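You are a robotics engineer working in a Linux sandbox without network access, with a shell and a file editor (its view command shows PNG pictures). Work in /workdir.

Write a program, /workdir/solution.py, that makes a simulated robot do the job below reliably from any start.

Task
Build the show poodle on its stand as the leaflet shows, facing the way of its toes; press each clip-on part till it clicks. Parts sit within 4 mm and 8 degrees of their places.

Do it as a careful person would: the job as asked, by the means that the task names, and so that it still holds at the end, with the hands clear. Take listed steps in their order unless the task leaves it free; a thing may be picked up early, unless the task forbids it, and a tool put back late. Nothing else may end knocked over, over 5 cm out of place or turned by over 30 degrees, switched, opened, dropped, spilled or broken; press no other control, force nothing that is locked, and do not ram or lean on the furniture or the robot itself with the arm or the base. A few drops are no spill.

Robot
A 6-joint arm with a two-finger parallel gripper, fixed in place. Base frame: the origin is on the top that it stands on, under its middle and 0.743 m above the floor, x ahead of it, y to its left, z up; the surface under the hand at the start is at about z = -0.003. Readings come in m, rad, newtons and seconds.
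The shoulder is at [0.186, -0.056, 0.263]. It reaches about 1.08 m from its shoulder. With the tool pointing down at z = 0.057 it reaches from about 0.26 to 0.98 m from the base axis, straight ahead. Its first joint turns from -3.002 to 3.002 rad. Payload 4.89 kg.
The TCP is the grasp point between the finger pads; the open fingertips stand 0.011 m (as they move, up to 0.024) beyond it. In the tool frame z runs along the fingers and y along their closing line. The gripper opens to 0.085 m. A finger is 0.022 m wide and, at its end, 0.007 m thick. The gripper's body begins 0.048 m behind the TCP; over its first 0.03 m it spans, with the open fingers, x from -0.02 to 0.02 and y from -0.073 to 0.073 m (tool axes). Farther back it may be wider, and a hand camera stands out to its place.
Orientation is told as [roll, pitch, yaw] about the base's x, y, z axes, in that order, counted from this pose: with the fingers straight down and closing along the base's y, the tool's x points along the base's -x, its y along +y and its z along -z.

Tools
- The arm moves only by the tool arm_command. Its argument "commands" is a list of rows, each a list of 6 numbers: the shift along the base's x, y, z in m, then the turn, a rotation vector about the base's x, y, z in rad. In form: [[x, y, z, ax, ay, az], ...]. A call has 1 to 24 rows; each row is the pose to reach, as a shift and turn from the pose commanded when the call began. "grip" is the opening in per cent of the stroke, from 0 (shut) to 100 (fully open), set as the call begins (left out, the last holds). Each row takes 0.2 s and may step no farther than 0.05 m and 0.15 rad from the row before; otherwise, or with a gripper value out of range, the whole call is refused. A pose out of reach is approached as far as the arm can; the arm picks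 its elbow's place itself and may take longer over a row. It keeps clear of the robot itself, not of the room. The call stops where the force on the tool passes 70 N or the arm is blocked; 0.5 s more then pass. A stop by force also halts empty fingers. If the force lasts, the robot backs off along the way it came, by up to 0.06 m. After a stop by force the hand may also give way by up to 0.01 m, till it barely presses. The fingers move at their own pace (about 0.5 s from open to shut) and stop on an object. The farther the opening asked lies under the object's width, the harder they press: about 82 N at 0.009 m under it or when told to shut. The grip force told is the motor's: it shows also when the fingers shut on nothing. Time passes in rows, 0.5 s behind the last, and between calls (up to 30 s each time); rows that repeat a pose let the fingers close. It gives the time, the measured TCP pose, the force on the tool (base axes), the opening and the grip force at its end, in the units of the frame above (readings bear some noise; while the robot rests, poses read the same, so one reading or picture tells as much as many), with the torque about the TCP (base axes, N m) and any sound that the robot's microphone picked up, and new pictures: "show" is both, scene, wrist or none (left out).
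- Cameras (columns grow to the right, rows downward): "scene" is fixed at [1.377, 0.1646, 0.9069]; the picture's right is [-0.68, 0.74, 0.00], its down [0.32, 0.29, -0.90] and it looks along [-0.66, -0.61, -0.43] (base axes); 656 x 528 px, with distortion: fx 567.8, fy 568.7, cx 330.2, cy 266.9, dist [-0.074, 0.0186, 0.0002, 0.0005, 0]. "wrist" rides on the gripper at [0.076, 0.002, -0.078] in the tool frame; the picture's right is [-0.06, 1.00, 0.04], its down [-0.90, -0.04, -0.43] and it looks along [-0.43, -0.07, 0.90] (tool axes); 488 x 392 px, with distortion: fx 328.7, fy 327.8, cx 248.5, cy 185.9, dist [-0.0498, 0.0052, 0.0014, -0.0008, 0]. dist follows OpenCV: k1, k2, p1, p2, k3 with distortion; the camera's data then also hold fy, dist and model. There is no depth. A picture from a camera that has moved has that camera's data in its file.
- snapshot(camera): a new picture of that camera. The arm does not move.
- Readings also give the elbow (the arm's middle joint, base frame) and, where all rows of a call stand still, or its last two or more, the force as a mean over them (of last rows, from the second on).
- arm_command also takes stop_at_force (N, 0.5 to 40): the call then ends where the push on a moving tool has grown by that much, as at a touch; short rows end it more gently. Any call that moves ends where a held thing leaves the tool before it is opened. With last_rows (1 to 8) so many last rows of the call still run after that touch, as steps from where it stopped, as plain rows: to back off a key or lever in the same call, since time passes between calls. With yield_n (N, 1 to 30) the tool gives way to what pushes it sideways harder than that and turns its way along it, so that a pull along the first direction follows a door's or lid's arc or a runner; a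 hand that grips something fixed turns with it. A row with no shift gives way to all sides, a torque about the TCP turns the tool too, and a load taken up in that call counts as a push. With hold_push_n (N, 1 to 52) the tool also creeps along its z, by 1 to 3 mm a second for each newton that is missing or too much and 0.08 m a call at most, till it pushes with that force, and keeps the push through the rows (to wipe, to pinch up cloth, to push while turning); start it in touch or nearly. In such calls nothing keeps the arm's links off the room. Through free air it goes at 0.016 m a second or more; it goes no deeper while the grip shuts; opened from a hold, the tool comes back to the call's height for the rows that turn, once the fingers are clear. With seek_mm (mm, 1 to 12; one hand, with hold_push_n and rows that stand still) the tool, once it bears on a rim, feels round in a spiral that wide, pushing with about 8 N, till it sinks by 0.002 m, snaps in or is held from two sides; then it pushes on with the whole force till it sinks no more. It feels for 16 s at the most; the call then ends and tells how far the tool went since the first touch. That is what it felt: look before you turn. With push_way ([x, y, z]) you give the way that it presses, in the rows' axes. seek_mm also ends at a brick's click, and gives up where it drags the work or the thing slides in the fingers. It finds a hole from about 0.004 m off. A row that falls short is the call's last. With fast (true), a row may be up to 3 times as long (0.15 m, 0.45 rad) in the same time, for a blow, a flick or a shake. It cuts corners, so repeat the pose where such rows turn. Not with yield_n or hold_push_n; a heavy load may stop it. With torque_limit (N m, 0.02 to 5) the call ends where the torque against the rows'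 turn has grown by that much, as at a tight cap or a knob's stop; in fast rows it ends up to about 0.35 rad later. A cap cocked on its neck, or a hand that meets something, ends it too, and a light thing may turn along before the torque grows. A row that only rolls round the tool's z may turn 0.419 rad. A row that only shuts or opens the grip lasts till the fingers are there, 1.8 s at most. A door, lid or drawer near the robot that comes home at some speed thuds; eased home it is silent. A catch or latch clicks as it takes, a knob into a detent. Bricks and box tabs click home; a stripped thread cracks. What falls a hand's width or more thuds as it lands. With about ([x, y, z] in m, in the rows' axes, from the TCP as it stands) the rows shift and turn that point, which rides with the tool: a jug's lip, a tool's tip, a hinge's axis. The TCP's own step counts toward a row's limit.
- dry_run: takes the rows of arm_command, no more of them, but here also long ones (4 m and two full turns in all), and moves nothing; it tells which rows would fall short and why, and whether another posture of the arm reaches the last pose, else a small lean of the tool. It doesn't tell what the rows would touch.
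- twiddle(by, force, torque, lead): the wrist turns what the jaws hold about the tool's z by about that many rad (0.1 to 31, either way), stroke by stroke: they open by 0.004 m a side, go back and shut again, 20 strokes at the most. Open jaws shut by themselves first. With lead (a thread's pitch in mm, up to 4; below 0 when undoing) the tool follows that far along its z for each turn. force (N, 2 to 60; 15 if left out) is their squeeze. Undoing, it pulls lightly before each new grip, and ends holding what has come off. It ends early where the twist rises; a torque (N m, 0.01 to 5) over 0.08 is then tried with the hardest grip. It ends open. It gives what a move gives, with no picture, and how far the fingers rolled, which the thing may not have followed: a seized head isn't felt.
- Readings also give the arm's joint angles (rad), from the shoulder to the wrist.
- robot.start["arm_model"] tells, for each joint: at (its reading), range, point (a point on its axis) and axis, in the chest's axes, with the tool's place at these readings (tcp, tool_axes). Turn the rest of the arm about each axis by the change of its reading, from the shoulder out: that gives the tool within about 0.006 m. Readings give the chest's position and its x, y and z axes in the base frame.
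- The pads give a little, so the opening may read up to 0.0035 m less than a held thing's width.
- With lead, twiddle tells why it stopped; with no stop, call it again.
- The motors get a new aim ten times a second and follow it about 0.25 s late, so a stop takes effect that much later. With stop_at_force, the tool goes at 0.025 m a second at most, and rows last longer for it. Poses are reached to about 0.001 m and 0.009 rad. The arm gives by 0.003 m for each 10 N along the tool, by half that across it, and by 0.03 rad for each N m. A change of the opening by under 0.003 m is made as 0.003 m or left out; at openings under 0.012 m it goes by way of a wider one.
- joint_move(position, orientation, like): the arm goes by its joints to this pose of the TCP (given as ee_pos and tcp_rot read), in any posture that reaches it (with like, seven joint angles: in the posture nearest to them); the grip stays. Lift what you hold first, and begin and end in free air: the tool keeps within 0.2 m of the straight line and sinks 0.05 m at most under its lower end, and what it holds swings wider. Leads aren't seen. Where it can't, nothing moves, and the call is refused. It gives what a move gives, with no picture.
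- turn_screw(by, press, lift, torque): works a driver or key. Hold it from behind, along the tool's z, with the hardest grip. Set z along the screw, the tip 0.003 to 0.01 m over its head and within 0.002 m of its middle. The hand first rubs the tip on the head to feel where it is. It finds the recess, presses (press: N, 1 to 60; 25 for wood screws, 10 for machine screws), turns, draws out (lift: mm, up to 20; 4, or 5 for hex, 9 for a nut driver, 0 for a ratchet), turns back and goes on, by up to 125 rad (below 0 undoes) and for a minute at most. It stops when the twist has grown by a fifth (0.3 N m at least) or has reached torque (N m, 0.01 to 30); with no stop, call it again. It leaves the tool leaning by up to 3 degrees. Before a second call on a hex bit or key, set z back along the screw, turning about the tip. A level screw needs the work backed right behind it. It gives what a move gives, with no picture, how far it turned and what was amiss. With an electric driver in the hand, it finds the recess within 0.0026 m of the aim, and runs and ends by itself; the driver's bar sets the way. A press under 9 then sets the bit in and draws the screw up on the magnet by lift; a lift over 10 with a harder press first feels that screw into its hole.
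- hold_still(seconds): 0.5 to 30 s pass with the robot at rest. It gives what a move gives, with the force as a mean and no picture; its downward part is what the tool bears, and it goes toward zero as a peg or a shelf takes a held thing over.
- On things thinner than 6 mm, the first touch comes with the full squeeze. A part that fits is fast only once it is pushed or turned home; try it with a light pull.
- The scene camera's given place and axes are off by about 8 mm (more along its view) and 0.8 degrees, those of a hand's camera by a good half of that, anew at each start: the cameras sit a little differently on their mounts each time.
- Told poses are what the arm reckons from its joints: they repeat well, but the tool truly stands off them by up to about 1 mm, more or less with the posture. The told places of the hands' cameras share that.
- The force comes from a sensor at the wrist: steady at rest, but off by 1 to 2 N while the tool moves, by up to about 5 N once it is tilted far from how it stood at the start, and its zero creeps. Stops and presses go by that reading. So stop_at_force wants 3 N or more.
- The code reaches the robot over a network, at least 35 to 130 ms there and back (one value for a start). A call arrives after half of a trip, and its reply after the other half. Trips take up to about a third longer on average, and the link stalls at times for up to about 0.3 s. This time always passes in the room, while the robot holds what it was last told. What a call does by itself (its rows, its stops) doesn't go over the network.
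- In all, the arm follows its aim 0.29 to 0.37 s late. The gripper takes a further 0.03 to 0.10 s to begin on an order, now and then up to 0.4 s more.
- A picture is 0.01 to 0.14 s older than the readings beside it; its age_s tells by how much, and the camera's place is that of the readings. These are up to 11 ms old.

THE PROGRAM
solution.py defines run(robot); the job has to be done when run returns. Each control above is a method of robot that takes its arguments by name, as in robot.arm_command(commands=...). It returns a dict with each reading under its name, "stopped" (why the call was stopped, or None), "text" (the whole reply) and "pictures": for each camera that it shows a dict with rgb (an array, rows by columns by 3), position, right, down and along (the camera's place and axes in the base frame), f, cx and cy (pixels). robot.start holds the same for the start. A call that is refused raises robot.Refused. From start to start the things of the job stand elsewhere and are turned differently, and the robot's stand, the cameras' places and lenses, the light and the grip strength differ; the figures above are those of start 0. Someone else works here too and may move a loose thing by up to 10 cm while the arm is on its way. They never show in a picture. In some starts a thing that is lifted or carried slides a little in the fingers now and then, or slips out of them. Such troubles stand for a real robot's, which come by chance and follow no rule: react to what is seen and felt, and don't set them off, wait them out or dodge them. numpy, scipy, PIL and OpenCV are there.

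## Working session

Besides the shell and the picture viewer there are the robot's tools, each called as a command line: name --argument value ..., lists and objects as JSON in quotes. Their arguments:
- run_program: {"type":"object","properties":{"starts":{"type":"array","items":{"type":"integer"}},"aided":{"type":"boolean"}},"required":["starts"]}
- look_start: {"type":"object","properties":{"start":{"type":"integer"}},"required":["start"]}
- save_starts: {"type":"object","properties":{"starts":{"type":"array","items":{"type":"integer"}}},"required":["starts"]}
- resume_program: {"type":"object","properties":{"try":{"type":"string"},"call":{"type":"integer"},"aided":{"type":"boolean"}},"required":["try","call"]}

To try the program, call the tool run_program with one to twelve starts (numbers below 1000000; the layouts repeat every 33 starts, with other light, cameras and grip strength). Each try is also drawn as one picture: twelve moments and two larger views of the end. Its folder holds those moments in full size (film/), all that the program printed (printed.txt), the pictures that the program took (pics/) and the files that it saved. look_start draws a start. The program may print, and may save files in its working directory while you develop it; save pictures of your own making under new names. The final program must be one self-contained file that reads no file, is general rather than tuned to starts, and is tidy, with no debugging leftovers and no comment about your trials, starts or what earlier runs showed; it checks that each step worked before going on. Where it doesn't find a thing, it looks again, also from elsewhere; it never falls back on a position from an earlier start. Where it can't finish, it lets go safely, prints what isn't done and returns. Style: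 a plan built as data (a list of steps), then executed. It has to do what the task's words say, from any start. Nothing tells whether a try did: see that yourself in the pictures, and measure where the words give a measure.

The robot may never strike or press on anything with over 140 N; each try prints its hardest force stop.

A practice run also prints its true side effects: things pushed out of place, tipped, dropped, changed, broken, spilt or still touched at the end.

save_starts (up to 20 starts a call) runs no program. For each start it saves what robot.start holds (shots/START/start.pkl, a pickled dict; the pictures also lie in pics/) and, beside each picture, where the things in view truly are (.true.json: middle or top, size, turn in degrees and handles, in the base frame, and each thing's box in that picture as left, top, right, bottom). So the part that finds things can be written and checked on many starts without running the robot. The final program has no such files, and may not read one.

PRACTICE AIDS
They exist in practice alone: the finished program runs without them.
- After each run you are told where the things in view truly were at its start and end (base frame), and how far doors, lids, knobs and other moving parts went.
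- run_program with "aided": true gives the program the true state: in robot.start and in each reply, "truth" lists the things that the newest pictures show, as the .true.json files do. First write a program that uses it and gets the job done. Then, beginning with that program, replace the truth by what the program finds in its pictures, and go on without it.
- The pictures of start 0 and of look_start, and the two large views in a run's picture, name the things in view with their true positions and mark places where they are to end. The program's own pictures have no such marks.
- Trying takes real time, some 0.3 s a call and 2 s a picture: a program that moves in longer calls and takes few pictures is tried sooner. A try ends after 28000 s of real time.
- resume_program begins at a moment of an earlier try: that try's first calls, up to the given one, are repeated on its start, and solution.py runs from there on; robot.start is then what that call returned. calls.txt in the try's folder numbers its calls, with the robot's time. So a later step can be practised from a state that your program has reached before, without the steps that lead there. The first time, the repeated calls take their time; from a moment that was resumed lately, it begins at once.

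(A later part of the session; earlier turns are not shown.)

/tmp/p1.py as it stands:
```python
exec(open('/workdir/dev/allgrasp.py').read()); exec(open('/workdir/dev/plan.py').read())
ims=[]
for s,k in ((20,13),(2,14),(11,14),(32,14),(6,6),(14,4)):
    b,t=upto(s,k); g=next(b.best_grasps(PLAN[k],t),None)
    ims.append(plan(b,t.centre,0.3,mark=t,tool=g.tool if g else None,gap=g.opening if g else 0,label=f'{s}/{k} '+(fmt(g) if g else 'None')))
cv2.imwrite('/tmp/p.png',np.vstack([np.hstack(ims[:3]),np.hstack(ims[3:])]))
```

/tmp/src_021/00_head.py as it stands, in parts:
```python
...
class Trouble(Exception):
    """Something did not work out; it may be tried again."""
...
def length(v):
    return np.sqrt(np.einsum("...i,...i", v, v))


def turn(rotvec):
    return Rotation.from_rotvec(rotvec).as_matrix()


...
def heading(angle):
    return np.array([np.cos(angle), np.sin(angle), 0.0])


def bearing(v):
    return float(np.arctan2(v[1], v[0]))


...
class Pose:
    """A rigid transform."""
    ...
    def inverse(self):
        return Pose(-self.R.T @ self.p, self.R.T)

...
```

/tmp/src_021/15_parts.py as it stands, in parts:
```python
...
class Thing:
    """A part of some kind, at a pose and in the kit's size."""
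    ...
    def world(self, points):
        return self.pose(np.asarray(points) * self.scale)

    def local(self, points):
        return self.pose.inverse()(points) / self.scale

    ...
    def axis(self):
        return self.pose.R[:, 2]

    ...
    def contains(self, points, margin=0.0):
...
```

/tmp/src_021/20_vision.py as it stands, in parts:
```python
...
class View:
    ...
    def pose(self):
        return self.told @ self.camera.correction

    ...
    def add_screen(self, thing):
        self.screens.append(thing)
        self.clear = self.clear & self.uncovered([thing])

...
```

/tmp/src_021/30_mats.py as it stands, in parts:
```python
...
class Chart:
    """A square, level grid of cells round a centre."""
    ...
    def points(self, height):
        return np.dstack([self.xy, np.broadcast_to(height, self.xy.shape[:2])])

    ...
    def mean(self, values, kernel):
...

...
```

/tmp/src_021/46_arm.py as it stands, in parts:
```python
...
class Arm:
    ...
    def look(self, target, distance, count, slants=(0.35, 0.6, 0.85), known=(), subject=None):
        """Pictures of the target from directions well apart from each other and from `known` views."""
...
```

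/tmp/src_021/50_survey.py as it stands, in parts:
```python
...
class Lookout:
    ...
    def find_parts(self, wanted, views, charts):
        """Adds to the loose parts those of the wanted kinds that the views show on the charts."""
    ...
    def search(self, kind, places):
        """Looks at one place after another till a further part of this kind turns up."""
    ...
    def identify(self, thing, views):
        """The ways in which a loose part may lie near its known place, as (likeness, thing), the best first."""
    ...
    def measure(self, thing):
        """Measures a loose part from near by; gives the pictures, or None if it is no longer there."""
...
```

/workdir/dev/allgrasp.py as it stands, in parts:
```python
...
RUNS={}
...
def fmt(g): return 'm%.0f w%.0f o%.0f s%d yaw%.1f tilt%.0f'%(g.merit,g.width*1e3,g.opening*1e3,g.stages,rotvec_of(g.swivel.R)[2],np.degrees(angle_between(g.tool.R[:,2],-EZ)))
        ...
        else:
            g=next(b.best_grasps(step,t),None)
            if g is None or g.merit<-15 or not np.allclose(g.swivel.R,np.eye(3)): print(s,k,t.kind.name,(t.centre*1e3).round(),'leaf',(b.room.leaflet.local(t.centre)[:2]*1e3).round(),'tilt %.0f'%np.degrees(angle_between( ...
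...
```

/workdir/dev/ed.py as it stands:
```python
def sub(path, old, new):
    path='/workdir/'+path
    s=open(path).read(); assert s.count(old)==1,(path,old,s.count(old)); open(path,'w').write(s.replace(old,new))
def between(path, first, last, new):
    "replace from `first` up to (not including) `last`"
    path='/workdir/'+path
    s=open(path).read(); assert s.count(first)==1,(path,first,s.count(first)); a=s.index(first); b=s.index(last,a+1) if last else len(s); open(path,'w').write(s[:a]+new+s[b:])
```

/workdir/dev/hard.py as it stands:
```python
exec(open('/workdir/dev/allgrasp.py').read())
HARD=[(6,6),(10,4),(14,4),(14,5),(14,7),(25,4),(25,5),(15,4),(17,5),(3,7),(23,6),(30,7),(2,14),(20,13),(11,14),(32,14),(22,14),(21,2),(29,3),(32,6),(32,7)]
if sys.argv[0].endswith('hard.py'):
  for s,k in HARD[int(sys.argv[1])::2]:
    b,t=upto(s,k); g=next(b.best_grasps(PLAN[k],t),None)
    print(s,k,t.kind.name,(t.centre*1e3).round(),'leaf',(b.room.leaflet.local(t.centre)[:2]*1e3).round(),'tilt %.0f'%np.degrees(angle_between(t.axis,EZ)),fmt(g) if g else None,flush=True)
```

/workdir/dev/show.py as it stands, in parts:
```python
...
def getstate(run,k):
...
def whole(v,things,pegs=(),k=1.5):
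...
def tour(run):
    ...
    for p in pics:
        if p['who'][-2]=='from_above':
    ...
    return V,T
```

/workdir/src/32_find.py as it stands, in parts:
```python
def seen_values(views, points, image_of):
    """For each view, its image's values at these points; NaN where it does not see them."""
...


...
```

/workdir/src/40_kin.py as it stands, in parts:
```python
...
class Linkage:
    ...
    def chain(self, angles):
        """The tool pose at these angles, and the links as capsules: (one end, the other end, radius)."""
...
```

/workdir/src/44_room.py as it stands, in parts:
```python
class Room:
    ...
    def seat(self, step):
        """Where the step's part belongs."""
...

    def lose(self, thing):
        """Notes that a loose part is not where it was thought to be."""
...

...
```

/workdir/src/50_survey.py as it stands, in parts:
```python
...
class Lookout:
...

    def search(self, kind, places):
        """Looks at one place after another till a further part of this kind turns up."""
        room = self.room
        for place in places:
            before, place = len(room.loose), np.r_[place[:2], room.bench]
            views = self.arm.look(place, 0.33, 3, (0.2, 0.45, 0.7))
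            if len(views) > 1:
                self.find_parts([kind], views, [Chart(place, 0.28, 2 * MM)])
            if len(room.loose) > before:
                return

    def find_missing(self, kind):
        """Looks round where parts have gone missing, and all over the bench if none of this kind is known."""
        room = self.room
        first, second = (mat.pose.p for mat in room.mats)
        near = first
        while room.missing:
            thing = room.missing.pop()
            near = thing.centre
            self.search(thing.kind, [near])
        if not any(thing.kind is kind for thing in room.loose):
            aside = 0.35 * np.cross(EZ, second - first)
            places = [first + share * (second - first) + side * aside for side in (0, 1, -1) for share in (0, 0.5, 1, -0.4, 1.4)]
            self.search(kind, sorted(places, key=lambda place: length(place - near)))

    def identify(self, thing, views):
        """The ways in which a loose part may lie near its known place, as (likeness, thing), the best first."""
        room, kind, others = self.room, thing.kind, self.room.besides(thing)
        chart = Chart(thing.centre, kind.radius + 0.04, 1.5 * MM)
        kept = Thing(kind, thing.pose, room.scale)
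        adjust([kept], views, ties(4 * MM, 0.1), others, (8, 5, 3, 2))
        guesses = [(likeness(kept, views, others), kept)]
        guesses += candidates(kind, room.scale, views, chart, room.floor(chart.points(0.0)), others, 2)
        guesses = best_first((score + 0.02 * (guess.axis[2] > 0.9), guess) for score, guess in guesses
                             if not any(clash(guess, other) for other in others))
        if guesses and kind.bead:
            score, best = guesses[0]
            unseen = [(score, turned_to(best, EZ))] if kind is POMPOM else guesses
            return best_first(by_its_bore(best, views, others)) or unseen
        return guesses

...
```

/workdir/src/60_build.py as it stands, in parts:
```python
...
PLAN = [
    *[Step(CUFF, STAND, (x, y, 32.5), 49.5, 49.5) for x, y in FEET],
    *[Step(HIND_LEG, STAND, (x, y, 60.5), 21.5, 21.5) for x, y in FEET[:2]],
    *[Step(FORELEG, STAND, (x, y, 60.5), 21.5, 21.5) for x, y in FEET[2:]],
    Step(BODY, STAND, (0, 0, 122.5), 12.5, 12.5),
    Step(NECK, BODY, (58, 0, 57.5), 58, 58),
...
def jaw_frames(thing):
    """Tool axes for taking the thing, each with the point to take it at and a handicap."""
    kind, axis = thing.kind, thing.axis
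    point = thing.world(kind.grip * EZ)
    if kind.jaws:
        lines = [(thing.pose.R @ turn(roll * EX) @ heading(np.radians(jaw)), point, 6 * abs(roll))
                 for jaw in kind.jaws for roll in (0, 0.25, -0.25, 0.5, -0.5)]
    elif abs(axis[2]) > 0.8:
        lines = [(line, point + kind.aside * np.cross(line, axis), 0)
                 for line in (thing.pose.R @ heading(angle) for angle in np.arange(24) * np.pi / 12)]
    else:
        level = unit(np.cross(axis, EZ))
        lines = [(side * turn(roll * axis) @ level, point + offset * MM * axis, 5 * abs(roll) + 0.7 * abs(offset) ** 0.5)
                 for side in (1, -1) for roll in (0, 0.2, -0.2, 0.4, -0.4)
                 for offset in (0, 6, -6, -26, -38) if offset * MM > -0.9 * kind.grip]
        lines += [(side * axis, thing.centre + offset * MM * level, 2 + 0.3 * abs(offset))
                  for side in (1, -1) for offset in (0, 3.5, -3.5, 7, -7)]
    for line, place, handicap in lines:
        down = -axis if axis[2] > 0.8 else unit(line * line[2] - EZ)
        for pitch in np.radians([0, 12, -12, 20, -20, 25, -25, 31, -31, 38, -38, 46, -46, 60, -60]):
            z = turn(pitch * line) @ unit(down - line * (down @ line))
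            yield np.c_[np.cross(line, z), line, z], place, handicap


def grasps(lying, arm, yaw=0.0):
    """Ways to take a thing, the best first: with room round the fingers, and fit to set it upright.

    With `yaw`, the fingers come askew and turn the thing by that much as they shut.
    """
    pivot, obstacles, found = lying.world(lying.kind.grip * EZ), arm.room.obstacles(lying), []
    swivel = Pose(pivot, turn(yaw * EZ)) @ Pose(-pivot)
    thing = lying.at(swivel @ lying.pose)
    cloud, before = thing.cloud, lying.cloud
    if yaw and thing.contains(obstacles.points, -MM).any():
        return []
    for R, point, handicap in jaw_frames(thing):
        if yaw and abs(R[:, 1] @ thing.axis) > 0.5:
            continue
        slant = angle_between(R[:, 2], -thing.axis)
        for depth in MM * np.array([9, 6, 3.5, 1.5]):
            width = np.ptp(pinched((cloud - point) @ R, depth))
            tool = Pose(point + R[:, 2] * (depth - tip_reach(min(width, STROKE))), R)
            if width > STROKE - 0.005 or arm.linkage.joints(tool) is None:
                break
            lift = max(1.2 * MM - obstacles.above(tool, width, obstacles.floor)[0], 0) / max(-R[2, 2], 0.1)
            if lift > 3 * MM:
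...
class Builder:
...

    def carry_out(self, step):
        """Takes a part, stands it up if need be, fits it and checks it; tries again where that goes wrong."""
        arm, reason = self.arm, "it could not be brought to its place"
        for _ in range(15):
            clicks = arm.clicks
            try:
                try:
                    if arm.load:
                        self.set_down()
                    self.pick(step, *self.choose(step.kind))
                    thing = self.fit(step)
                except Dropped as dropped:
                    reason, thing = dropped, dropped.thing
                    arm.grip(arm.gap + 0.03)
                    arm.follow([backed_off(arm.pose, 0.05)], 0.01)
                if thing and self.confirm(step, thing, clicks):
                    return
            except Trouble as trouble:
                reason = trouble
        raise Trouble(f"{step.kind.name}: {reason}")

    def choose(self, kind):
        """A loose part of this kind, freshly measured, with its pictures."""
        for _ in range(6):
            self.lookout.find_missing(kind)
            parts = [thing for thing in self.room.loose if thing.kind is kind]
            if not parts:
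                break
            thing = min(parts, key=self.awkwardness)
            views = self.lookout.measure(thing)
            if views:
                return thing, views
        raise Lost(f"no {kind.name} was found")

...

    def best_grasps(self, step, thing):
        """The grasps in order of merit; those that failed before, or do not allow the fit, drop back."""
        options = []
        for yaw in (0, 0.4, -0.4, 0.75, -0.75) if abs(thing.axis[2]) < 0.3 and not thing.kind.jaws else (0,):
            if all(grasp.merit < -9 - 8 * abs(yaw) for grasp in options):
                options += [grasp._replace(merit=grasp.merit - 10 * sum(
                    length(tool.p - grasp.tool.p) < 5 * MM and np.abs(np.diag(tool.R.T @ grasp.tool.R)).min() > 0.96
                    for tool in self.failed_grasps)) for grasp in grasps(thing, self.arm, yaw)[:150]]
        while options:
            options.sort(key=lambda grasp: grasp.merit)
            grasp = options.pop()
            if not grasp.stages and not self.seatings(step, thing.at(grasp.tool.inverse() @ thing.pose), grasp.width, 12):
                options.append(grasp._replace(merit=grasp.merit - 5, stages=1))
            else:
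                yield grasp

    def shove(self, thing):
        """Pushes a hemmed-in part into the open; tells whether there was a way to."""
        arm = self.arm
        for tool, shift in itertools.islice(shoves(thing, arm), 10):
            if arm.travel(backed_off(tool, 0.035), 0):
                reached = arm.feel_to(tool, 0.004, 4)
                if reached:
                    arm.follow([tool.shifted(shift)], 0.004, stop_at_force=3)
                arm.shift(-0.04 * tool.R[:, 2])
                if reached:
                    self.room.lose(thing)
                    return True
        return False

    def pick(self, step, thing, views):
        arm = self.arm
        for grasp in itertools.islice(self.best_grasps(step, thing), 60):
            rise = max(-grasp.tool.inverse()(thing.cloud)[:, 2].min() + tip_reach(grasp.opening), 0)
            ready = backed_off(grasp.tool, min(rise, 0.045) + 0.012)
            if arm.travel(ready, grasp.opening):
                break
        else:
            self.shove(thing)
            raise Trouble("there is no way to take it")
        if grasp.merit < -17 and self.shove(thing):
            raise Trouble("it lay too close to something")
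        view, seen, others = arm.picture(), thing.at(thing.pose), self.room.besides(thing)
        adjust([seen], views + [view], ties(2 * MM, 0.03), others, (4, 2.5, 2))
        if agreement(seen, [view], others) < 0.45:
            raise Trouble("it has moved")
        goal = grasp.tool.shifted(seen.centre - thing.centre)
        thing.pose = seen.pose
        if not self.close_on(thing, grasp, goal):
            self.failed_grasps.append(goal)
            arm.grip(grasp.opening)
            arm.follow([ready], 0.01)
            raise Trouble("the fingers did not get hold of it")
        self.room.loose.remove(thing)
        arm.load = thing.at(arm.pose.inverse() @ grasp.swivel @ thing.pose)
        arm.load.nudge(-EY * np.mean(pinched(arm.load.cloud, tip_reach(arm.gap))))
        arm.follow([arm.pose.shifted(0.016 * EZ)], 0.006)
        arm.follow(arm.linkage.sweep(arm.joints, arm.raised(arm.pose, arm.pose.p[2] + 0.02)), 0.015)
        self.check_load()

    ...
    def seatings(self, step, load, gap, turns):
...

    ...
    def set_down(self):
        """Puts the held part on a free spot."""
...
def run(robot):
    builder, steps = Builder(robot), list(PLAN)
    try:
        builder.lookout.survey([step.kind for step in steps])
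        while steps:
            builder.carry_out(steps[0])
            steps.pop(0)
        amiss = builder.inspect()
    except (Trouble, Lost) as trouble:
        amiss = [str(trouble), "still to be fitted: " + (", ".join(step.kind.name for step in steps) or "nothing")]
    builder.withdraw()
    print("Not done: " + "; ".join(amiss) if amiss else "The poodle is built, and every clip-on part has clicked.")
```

View /workdir/runs/027_start20/pics/000_scene.png

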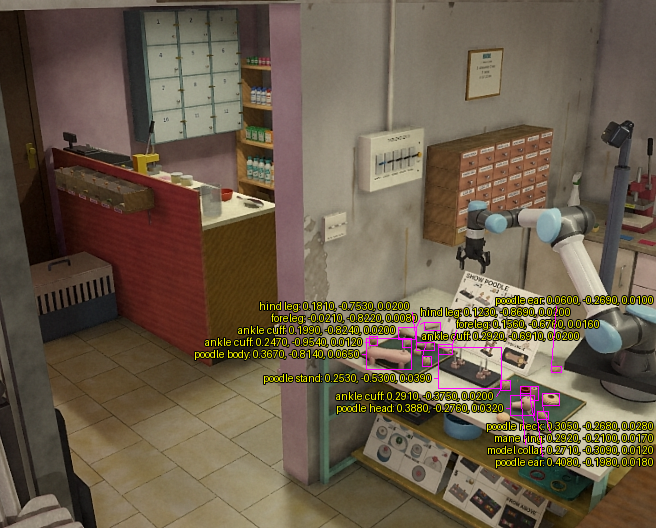

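```bash
cd /workdir && cat > /tmp/p4.py <<'E'
exec(open('/workdir/dev/allgrasp.py').read())
V,T=tour(RUNS[20]); b=getstate(RUNS[20],0); V[0].camera.correction=b.arm.camera.correction
L=b.room.leaflet; Q=L.kind.points; E=L.world(Q[np.abs(Q[:,0])>Q[:,0].max()-1e-6])
ims=[whole(V[i],[],E,1.5) for i in (0,1,2,4)]
cv2.imwrite('/tmp/p.png',np.vstack([np.hstack(ims[:2]),np.hstack(ims[2:])]))
print([ (k,u) for k,u in T.items() if 'leaf' in k]); print(L.pose.p,Q.max(0)*1e3)
E
python3 /tmp/p4.py
```

```text
[]
[ 0.11 -0.55 -0.  ] [220.29 195.77 268.02]
```

View /tmp/p.png

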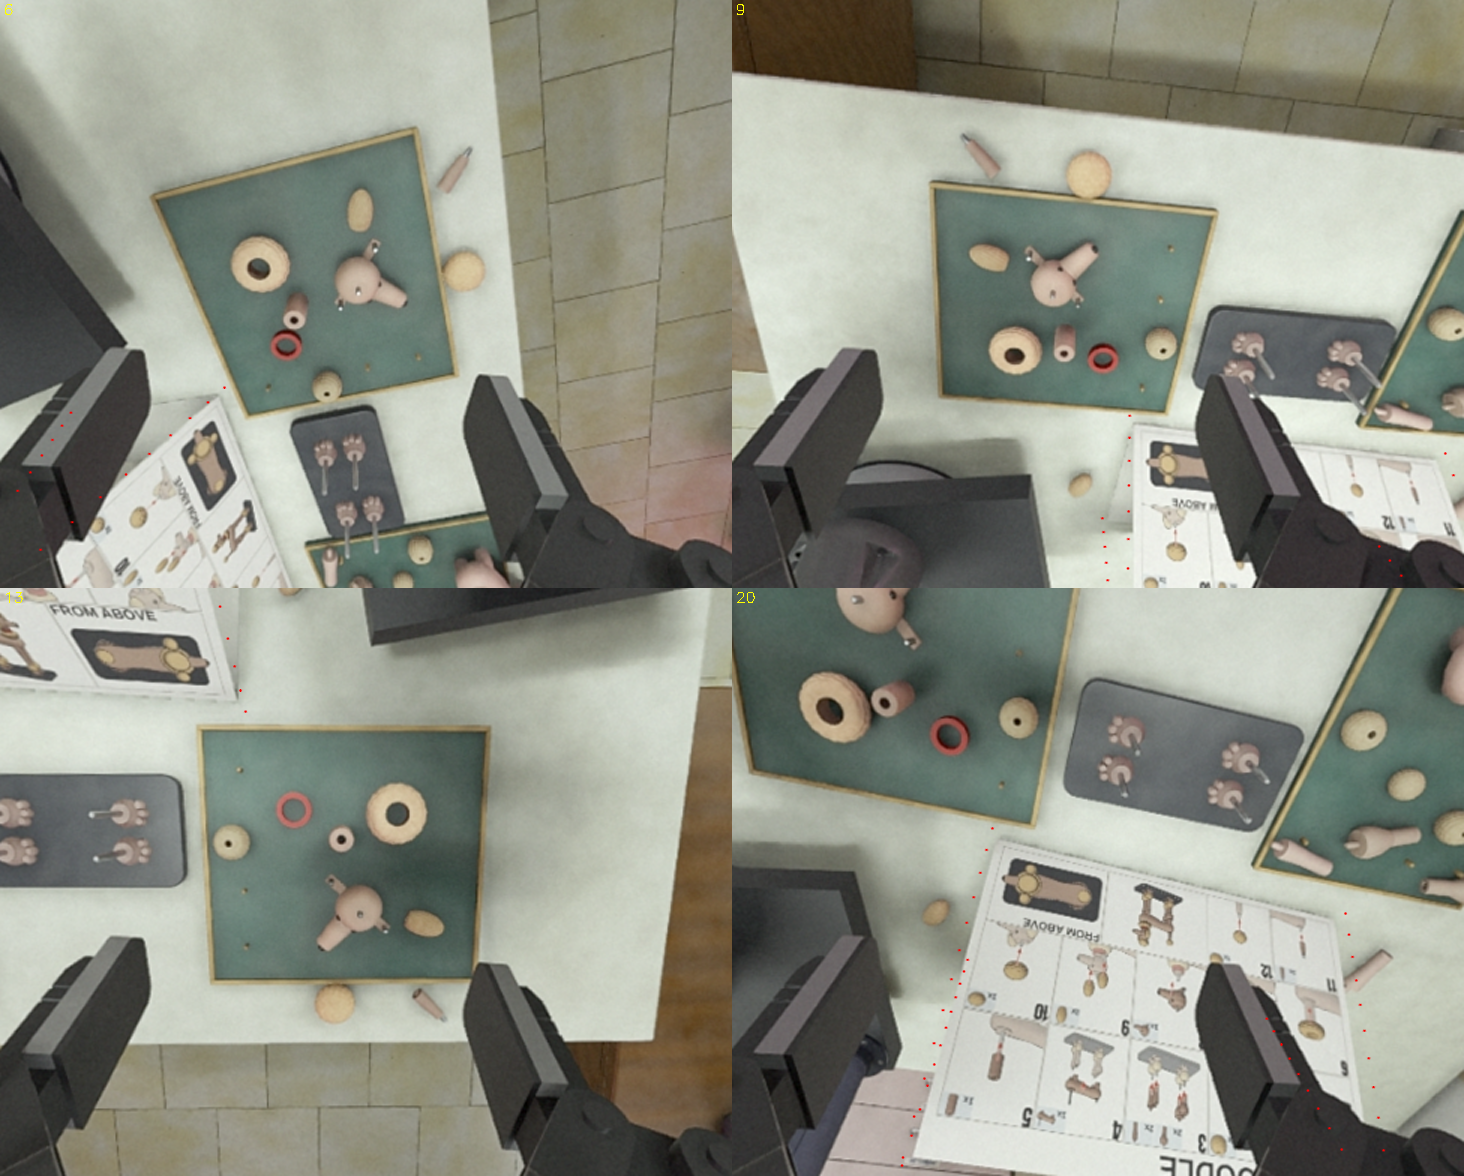

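```bash
cd /workdir && python3 - <<'E'
exec(open('/workdir/dev/ed.py').read())
F='src/60_build.py'
between(F,'def grasps(lying','        if yaw and abs(R[:, 1]','''def grasps(lying, arm, yaw=0.0):
    """Ways to take a thing, the best first: with room round the fingers, and fit to set it upright.

    With `yaw`, the fingers come askew; unless the thing is soft, they turn it by that much as they shut.
    """
    pivot, obstacles, found = lying.world(lying.kind.grip * EZ), arm.room.obstacles(lying), []
    askew = Pose(pivot, turn(yaw * EZ)) @ Pose(-pivot)
    swivel = Pose() if lying.kind.soft else askew
    thing, faced = lying.at(swivel @ lying.pose), lying.at(askew @ lying.pose)
    cloud, before = thing.cloud, lying.cloud
    if yaw and not thing.kind.soft and thing.contains(obstacles.points, -MM).any():
        return []
    for R, point, handicap in jaw_frames(faced):
''')
sub(F,'if yaw and abs(R[:, 1] @ thing.axis) > 0.5:','if yaw and abs(R[:, 1] @ faced.axis) > 0.5:')
sub(F,'[0, 12, -12, 20, -20, 25, -25, 31, -31, 38, -38, 46, -46, 60, -60]','[0, 12, -12, 20, -20, 25, -25, 31, -31, 38, -38, 46, -46, 53, -53, 61, -61]')
sub(F,'''        options = []
        for yaw in (0, 0.4, -0.4, 0.75, -0.75) if abs(thing.axis[2]) < 0.3 and not thing.kind.jaws else (0,):
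''','''        options, yaws = [], [0]
        if abs(thing.axis[2]) < 0.3 and not thing.kind.jaws:
            yaws += [side * yaw for yaw in np.arange(0.25, 1.3 if thing.kind.soft else 0.8, 0.25) for side in (1, -1)]
        for yaw in yaws:
''')
sub(F,'''    def pick(self, step, thing, views):
        arm = self.arm
''','''    def pick(self, step, thing, views):
        arm = self.arm
        if sum(length(tool.p - thing.centre) < 0.05 for tool in self.failed_grasps) > 2 and self.shove(thing):
            raise Trouble("it lay too close to something")
''')
sub(F,'''        if grasp.merit < -17 and self.shove(thing):
            raise Trouble("it lay too close to something")
''','')
sub(F,'''                if reached:
                    self.room.lose(thing)
''','''                if reached:
                    self.failed_grasps.clear()
                    self.room.lose(thing)
''')
sub(F,'''        self.room.loose.remove(thing)
        arm.load = thing.at(arm.pose.inverse() @ grasp.swivel''','''        self.failed_grasps.clear()
        self.room.loose.remove(thing)
        arm.load = thing.at(arm.pose.inverse() @ grasp.swivel''')
E
time (python3 dev/hard.py 0 > /tmp/h0 & python3 dev/hard.py 1 > /tmp/h1; wait); cat /tmp/h0 /tmp/h1
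```

```text
6 6 foreleg [ 451. -696.    5.] leaf [-322.   10.] tilt 89 m-31 w17 o32 s2 yaw0.0 tilt11
14 4 hind leg [ 269. -845.    7.] leaf [-317.   10.] tilt 80 m-16 w35 o41 s2 yaw0.0 tilt25
14 7 foreleg [ 282. -908.    3.] leaf [-380.   -1.] tilt 86 m-19 w23 o44 s2 yaw0.2 tilt23
25 5 hind leg [ 410. -714.   10.] leaf [-255.   20.] tilt 82 m-7 w35 o51 s1 yaw0.0 tilt30
17 5 hind leg [ 108. -856.    9.] leaf [-355.  -30.] tilt 82 m-6 w32 o48 s1 yaw0.0 tilt26
23 6 foreleg [ 235. -743.   10.] leaf [-260.   91.] tilt 87 m-11 w22 o40 s1 yaw-0.5 tilt38
2 14 ear [ 266. -140.    4.] leaf [270.  99.] tilt 81 m-18 w41 o57 s2 yaw0.0 tilt46
11 14 ear [ 298. -380.    6.] leaf [113. -93.] tilt 83 m-24 w38 o49 s2 yaw0.0 tilt16
22 14 ear [ 368. -304.    1.] leaf [157. -91.] tilt 87 m-12 w36 o52 s2 yaw0.0 tilt25
29 3 ankle cuff [797. 685.   6.] leaf [-529. -233.] tilt 1 m-1 w34 o50 s1 yaw0.0 tilt39
32 7 foreleg [ 310. -816.   19.] leaf [-281.  -50.] tilt 90 m-1 w23 o39 s1 yaw0.0 tilt38
10 4 hind leg [ 321. -875.    7.] leaf [-409.  -27.] tilt 80 m-12 w34 o45 s1 yaw0.2 tilt11
14 5 hind leg [ 240. -913.    7.] leaf [-384.   41.] tilt 82 m-16 w35 o54 s2 yaw0.5 tilt16
25 4 hind leg [ 417. -851.    9.] leaf [-391.   41.] tilt 81 m-10 w35 o54 s1 yaw0.5 tilt23
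15 4 hind leg [ 241. -763.   13.] leaf [-265.   30.] tilt 82 m-12 w31 o47 s2 yaw0.0 tilt30
3 7 foreleg [ 451. -850.   11.] leaf [-389.   -6.] tilt 99 m-6 w23 o39 s1 yaw0.0 tilt23
30 7 foreleg [ 639. -432.    4.] leaf [-256.   16.] tilt 88 m-14 w19 o42 s2 yaw-0.2 tilt38
20 13 ear [  61. -269.   10.] leaf [265. 116.] tilt 81 None
32 14 ear [ 374. -418.   11.] leaf [122. -70.] tilt 100 m-23 w37 o49 s2 yaw0.0 tilt25
21 2 ankle cuff [ 303. -922.   13.] leaf [-429. -179.] tilt 1 m4 w31 o47 s0 yaw0.0 tilt13
32 6 foreleg [ 150. -859.   10.] leaf [-341.  104.] tilt 88 m-7 w23 o39 s2 yaw0.0 tilt12
real	1m28.272s
user	2m29.883s
sys	0m0.164s
```

```bash
cd /workdir && cat > /tmp/p5.py <<'E'
exec(open('/workdir/dev/allgrasp.py').read())
import warnings; warnings.simplefilter('ignore')
ims=[]
for s in (20,2,6,14,29,32):
    V,T=tour(RUNS[s]); b=getstate(RUNS[s],0); V[0].camera.correction=b.arm.camera.correction; L=b.room.leaflet
    for v in V: v.add_screen(L)
    X,Y=np.meshgrid(np.arange(-.8,.8,.0025),np.arange(.7,-.55,-.0025)); P=L.world(np.dstack([X,Y,0*X]))
    im=np.dstack([np.nan_to_num(np.nanmedian(seen_values(V,P,lambda v:np.ascontiguousarray(v.rgb[...,c])),0)) for c in (2,1,0)]).clip(0,255).astype(np.uint8).copy()
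    f=lambda p:(int((L.local(p)[0]+.8)/.0025),int((.7-L.local(p)[1])/.0025))
    for y in np.arange(-.4,.7,.2): cv2.line(im,(0,int((.7-y)/.0025)),(25,int((.7-y)/.0025)),(0,255,255)); cv2.putText(im,'%.1f'%y,(25,int((.7-y)/.0025)),0,.4,(0,255,255))
    cv2.circle(im,f(b.arm.linkage.base),30,(0,0,255),1); cv2.circle(im,f(np.zeros(3)),3,(0,0,255),-1)
    st=b.arm.robot.start; b.arm.reading=st
    for a,c,r in b.arm.linkage.chain(b.arm.joints)[1]: cv2.line(im,f(a),f(c),(255,0,0),2)
    cv2.putText(im,str(s),(600,20),0,.6,(0,255,255)); ims.append(im)
cv2.imwrite('/tmp/p.png',np.vstack([np.hstack(ims[:3]),np.hstack(ims[3:])]))
E
python3 /tmp/p5.py
```

```text
(no output)
```

View /tmp/p.png

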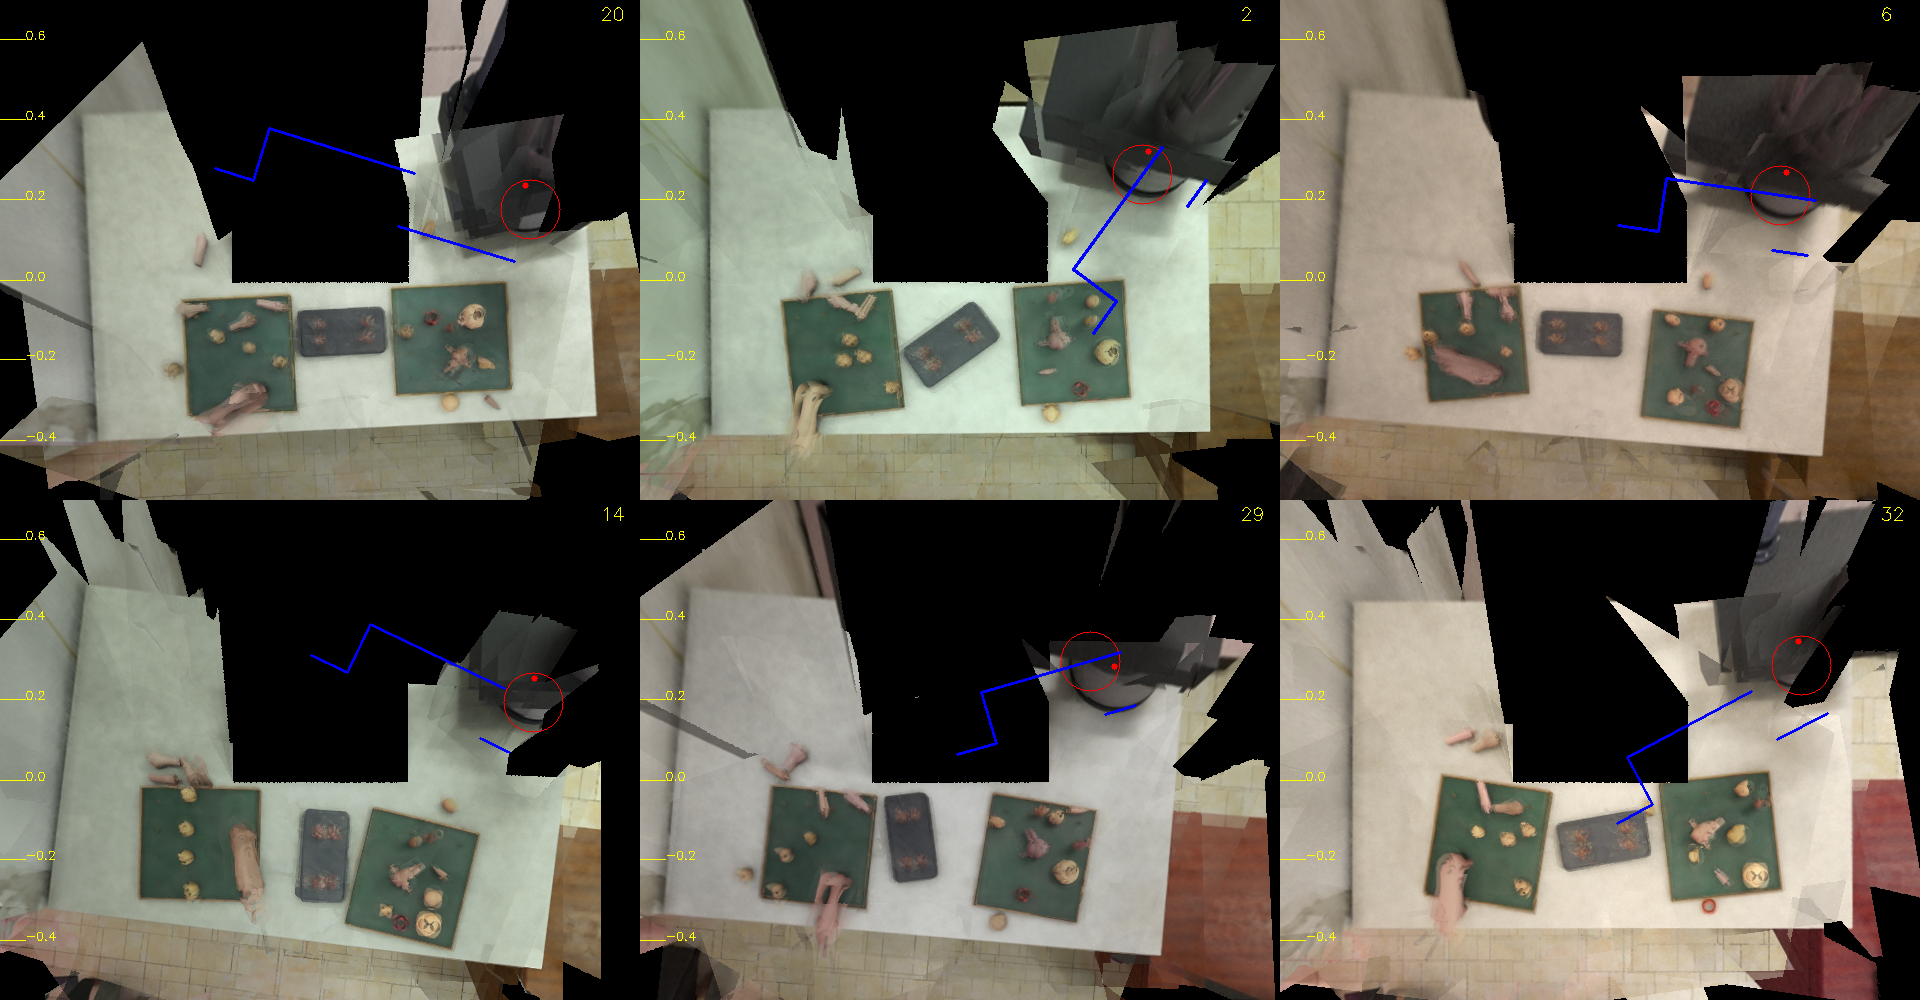

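```bash
cd /workdir && python3 - <<'E'
exec(open('/workdir/dev/ed.py').read())
F='src/60_build.py'
sub(F,'self.pick(step, *self.choose(step.kind))','self.pick(*self.choose(step.kind), step)')
sub(F,'def pick(self, step, thing, views):','def pick(self, thing, views, step=None):')
sub(F,'self.best_grasps(step, thing), 60','self.best_grasps(thing, step), 60')
sub(F,'def best_grasps(self, step, thing):','def best_grasps(self, thing, step=None):')
sub(F,'or do not allow the fit, drop back','or do not suit the step, drop back')
sub(F,'''            if not grasp.stages and not self.seatings(step, thing.at(grasp.tool.inverse() @ thing.pose), grasp.width, 12):
''','''            load = thing.at(grasp.tool.inverse() @ thing.pose)
            if step and not grasp.stages and not self.seatings(step, load, grasp.width, 12):
''')
sub(F,'''    def carry_out(self, step):''','''    def overshadowed(self, steps):
        """A loose part that would be hard to take once the model has grown beside it, or None."""
        room, stand = self.room, self.room.built[0]

        def merit(thing):
            return next((grasp.merit for grasp in self.best_grasps(thing)), -np.inf)

        late = [step.kind for step in steps if step.carrier is not STAND]
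        near = [thing for thing in room.loose if thing.kind in late and length(thing.centre - stand.centre) < 0.22]
        for step in steps:
            room.built.append(Thing(step.kind, room.seat(step), room.scale))
        merits = [merit(thing) for thing in near]
        room.built = [stand]
        return next((thing for thing, later in zip(near, merits) if later < -10 and merit(thing) > later + 3), None)

    def make_room(self, steps):
        """Puts such parts aside while they can still be taken."""
        for _ in range(8):
            try:
                if self.arm.load:
                    self.set_down()
                self.lookout.find_missing()
                thing = self.overshadowed(steps)
                if thing is None:
                    return
                views = self.lookout.measure(thing)
                if views:
                    self.pick(thing, views)
            except Dropped as dropped:
                self.room.missing.append(dropped.thing)
            except Trouble:
                continue

    def carry_out(self, step):''')
sub(F,'''            self.lookout.find_missing(kind)
            parts = [thing for thing in self.room.loose if thing.kind is kind]
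            if not parts:
                break
''','''            self.lookout.find_missing()
            parts = [thing for thing in self.room.loose if thing.kind is kind] or self.lookout.find_any(kind)
            if not parts:
                break
''')
sub(F,'''        while steps:
''','''        builder.make_room(steps)
        while steps:
''')
between('src/50_survey.py','    def search(self, kind, places):','    def identify(','''    def search(self, kind, places):
        """Looks at one place after another till a further part of this kind turns up; gives what it found."""
        room, before = self.room, len(self.room.loose)
        for place in places:
            place = np.r_[place[:2], room.bench]
            views = self.arm.look(place, 0.33, 3, (0.2, 0.45, 0.7))
            if len(views) > 1:
                self.find_parts([kind], views, [Chart(place, 0.28, 2 * MM)])
            if len(room.loose) > before:
                break
        return room.loose[before:]

    def find_missing(self):
        """Looks round where parts have gone missing."""
        while self.room.missing:
            thing = self.room.missing.pop()
            self.search(thing.kind, [thing.centre])

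    def find_any(self, kind):
        """Looks all over the bench for a part of this kind."""
        first, second = (mat.pose.p for mat in self.room.mats)
        aside = 0.35 * np.cross(EZ, second - first)
        places = [first + share * (second - first) + side * aside for side in (0, 1, -1) for share in (0, 0.5, 1, -0.4, 1.4)]
        return self.search(kind, sorted(places, key=lambda place: length(place - self.arm.pose.p)))

''')
E
sed -i 's/best_grasps(step,t)/best_grasps(t,step)/; s/best_grasps(PLAN\[k\],t)/best_grasps(t,PLAN[k])/' dev/allgrasp.py dev/hard.py /tmp/p1.py; cat dev/cramped.py
cat > /tmp/o1.py <<'E'
exec(open('/workdir/dev/allgrasp.py').read())
for s in sorted(RUNS)[int(sys.argv[1])::2]:
    b=getstate(RUNS[s],0); t0=time.time(); t=b.overshadowed(PLAN)
    if t or time.time()-t0>10: print(s,'%.0fs'%(time.time()-t0),(t.kind.name,(t.centre*1e3).round(),fmt(next(b.best_grasps(t)))) if t else None,flush=True)
E
(python3 /tmp/o1.py 0 > /tmp/h0 & python3 /tmp/o1.py 1 > /tmp/h1; wait); cat /tmp/h0 /tmp/h1
cat > /tmp/r1.py <<'E'
__name__='x'; exec(open('/workdir/dev/show.py').read())
N=20000; i=np.arange(N)+.5; U=np.c_[np.sqrt(1-(1-2*i/N)**2)*np.cos(i*2.399963),np.sqrt(1-(1-2*i/N)**2)*np.sin(i*2.399963),1-2*i/N]
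nb=cKDTree(U).query(U,40)[1]; ims=[]
for K in (HEAD,BODY):
    t=Thing(K,Pose()); G=np.random.default_rng(0).uniform(K.points.min(0),K.points.max(0),(200000,3)); com=G[t.contains(G)].mean(0); print(K.name,'com',com*1e3)
    P=K.points[ConvexHull(K.points).vertices]; h=(U@com-(U@P.T).min(1))
    to=nb[np.arange(N),h[nb].argmin(1)]
    for _ in range(10): to=to[to]
    for m in np.unique(to):
        if (to==m).mean()>.003: print('  lean %.0f az %.0f h %.1f share %.3f'%(np.degrees(np.arccos(U[m,2])),np.degrees(bearing(U[m])),h[m]*1e3,(to==m).mean()))
    print('  rows lean, cols az 0..180 step 15: final lean')
    for le in range(10,181,10): print('%5d'%le,' '.join('%4d'%np.degrees(np.arccos(U[to[(U@(np.sin(np.radians(le))*heading(np.radians(az))+np.cos(np.radians(le))*EZ)).argmax()],2])) for az in range(0,181,15)))
E
python3 /tmp/r1.py; grep -n -A12 "STEP 12" runs/021_start4/trace.txt | head -5 | cut -c1-150; grep -n "slipped" runs/0*/trace.txt | cut -c1-120
```

```text
# usage: cramped.py RUN STEP [RUN STEP..]: best grasps for each measure of that step
__name__='x'; exec(open('/workdir/dev/show.py').read())
for run,k in zip(sys.argv[1::2],sys.argv[2::2]):
    k=int(k); b=getstate(run,k); pics,fits=pickle.load(open(f'/workdir/runs/{run}/log.pkl','rb'))
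    n0=pickle.load(open(f'/workdir/runs/{run}/state{k}.pkl','rb'))['n']; p1=f'/workdir/runs/{run}/state{k+1}.pkl'; n1=pickle.load(open(p1,'rb'))['n'] if os.path.exists(p1) else 1e9
    for f in [f for f in fits if f[1]=='measure' and n0<f[0]<n1]:
        t=undump(f[2]); b.room.loose=[undump(d) for d in f[3]][len(b.room.built):]+[t]; b.arm.reading=[p for p in pics if p['n']<=f[0]][-1]['reading']
        t0=time.time(); G=list(itertools.islice(b.best_grasps(PLAN[k],t),3))
        print(run,f[0],t.kind.name,(t.centre*1e3).round(),'%.1fs'%(time.time()-t0),[ 'm%.1f w%.0f o%.0f s%d yaw%.2f tilt%.0f'%(g.merit,g.width*1e3,g.opening*1e3,g.stages,rotvec_of(g.swivel.R)[2],np.degrees(angle_between(g.tool.R[:,2],-EZ))) for g in G])
3 13s None
5 23s None
7 15s None
11 23s ('ear', array([ 298., -380.,    6.]), 'm-16 w37 o48 s2 yaw0.0 tilt16')
14 19s None
18 19s None
22 17s None
32 26s ('ear', array([ 374., -418.,   11.]), 'm-17 w27 o38 s2 yaw0.0 tilt12')
8 12s None
21 10s None
25 16s None
head com [ 6.05 -0.09 18.53]
  lean 2 az 174 h 18.8 share 0.287
  lean 53 az -11 h 27.4 share 0.025
  lean 53 az 12 h 27.4 share 0.024
  lean 79 az -20 h 28.0 share 0.017
  lean 80 az -5 h 28.3 share 0.004
  lean 80 az 5 h 28.2 share 0.005
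  lean 80 az 21 h 28.0 share 0.020
  lean 103 az 6 h 28.5 share 0.005
  lean 103 az -6 h 28.5 share 0.005
  lean 103 az 34 h 27.6 share 0.043
  lean 104 az -35 h 27.8 share 0.041
  lean 133 az 57 h 26.6 share 0.066
  lean 134 az -57 h 26.7 share 0.061
  lean 134 az 120 h 22.5 share 0.196
  lean 135 az -121 h 22.6 share 0.199
  rows lean, cols az 0..180 step 15: final lean
   10    2    2    2    2    2    2    2    2    2    2    2    2    2
   20    2    2    2    2    2    2    2    2    2    2    2    2    2
   30    2    2    2    2    2    2    2    2    2    2    2    2    2
   40    2    2    2    2    2    2    2    2    2    2    2    2    2
   50   52   52   52    2    2    2    2    2    2    2    2    2    2
   60   52   52   52   52   52    2    2    2    2    2    2    2    2
   70   79   80   80   80   80  133  134    2  134  134  134    2    2
   80   79   80   80  103  103  133  134  134  134  134  134    2    2
   90   80   80  103  103  103  133  134  134  134  134  134  134  134
  100  102  103  103  103  103  133  134  134  134  134  134  134  135
  110  102  103  103  103  133  133  134  134  134  134  134  134  135
  120  133  133  133  133  133  133  134  134  134  134  134  134  135
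  130  133  133  133  133  133  134  134  134  134  134  134  134  135
  140  133  133  133  133  133  134  134  134  134  134  134  134  135
  150  133  133  133  133  133  134  134  134  134  134  134  134  134
  160  133  133  133  133  133  134  134  134  134  134  134  134  134
  170  135  134  134  134  134  134  134  134  134  134  134  134  135
  180  135  135  135  135  135  135  135  135  135  135  135  135  135
body com [ 4.24 -0.1  34.21]
  lean 1 az 69 h 34.7 share 0.214
  lean 41 az -90 h 44.8 share 0.005
  lean 97 az -90 h 28.6 share 0.170
  lean 100 az 90 h 28.1 share 0.187
  lean 102 az -90 h 28.3 share 0.017
  lean 106 az 90 h 28.1 share 0.205
  lean 108 az -89 h 28.3 share 0.197
  lean 160 az 2 h 59.1 share 0.004
  rows lean, cols az 0..180 step 15: final lean
   10    0    0    0    0    0    0    0    0    0    0    0    0    0
   20    0    0    0    0    0    0    0    0    0    0    0    0    0
   30    0    0    0    0    0    0    0    0    0    0    0    0    0
   40    0    0    0    0   99   99   99    0    0    0    0    0    0
   50    0    0    0   99   99   99   99   99   99    0    0    0    0
   60    0    0   99   99   99   99   99   99   99   99   99    0    0
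   70    0   99   99   99   99   99   99   99   99   99   99   99    0
   80    0   99   99   99   99   99   99   99   99   99   99   99    0
   90    0   99   99   99   99   99   99   99   99   99   99   99    0
  100  105  105   99   99   99   99   99   99  105  105  105  105  108
  110  105  105  105  105  105  105  105  105  105  105  105  105  108
  120  108  105  105  105  105  105  105  105  105  105  105  105  105
  130  108  105  105  105  105  105  105  105  105  105  105  105  105
  140  108  105  105  105  105  105  105  105  105  105  105  105  105
  150  108  105  105  105  105  105  105  105  105  105  105  105  105
  160  160  105  105  105  105  105  105  105  105  105  105  105  105
  170  105  105  105  105  105  105  105  105  105  105  105  105  105
  180  108  108  108  108  108  108  108  108  108  108  108  108  108
869:STEP 12 head call 718 t 1098 cpu 111
870-  #720 t1103 16 [  48.9  200.8 -143.5] {'grip': 100.0} -> [523.3 -80.5 120.4] F [-0.8, 0.1, -1.5] gap 85.1/0 
871-  #721 pic look
872-  #723 t1107 18 [ 55.4 -11.4   8. ] {'grip': 100.0} -> [579.3 -91.8 128.9] F [-0.4, -0.5, -1.1] gap 85.1/0 
873-  #724 pic look
runs/014_start0/trace.txt:132: TROUBLE the topknot slipped out of the fingers
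runs/019_start28/trace.txt:509: TROUBLE the foreleg slipped out of the fingers
runs/019_start3/trace.txt:810: TROUBLE the collar slipped out of the fingers
runs/019_start4/trace.txt:365: TROUBLE the hind leg slipped out of the fingers
runs/019_start4/trace.txt:1111: TROUBLE the ear slipped out of the fingers
runs/021_start25/trace.txt:238: TROUBLE the ankle cuff slipped out of the fingers
runs/021_start25/trace.txt:323: TROUBLE the hind leg slipped out of the fingers
runs/021_start3/trace.txt:475: TROUBLE the foreleg slipped out of the fingers
runs/021_start3/trace.txt:1012: TROUBLE the ear slipped out of the fingers
runs/021_start4/trace.txt:479: TROUBLE the foreleg slipped out of the fingers
runs/021_start4/trace.txt:887: TROUBLE the head slipped out of the fingers
```

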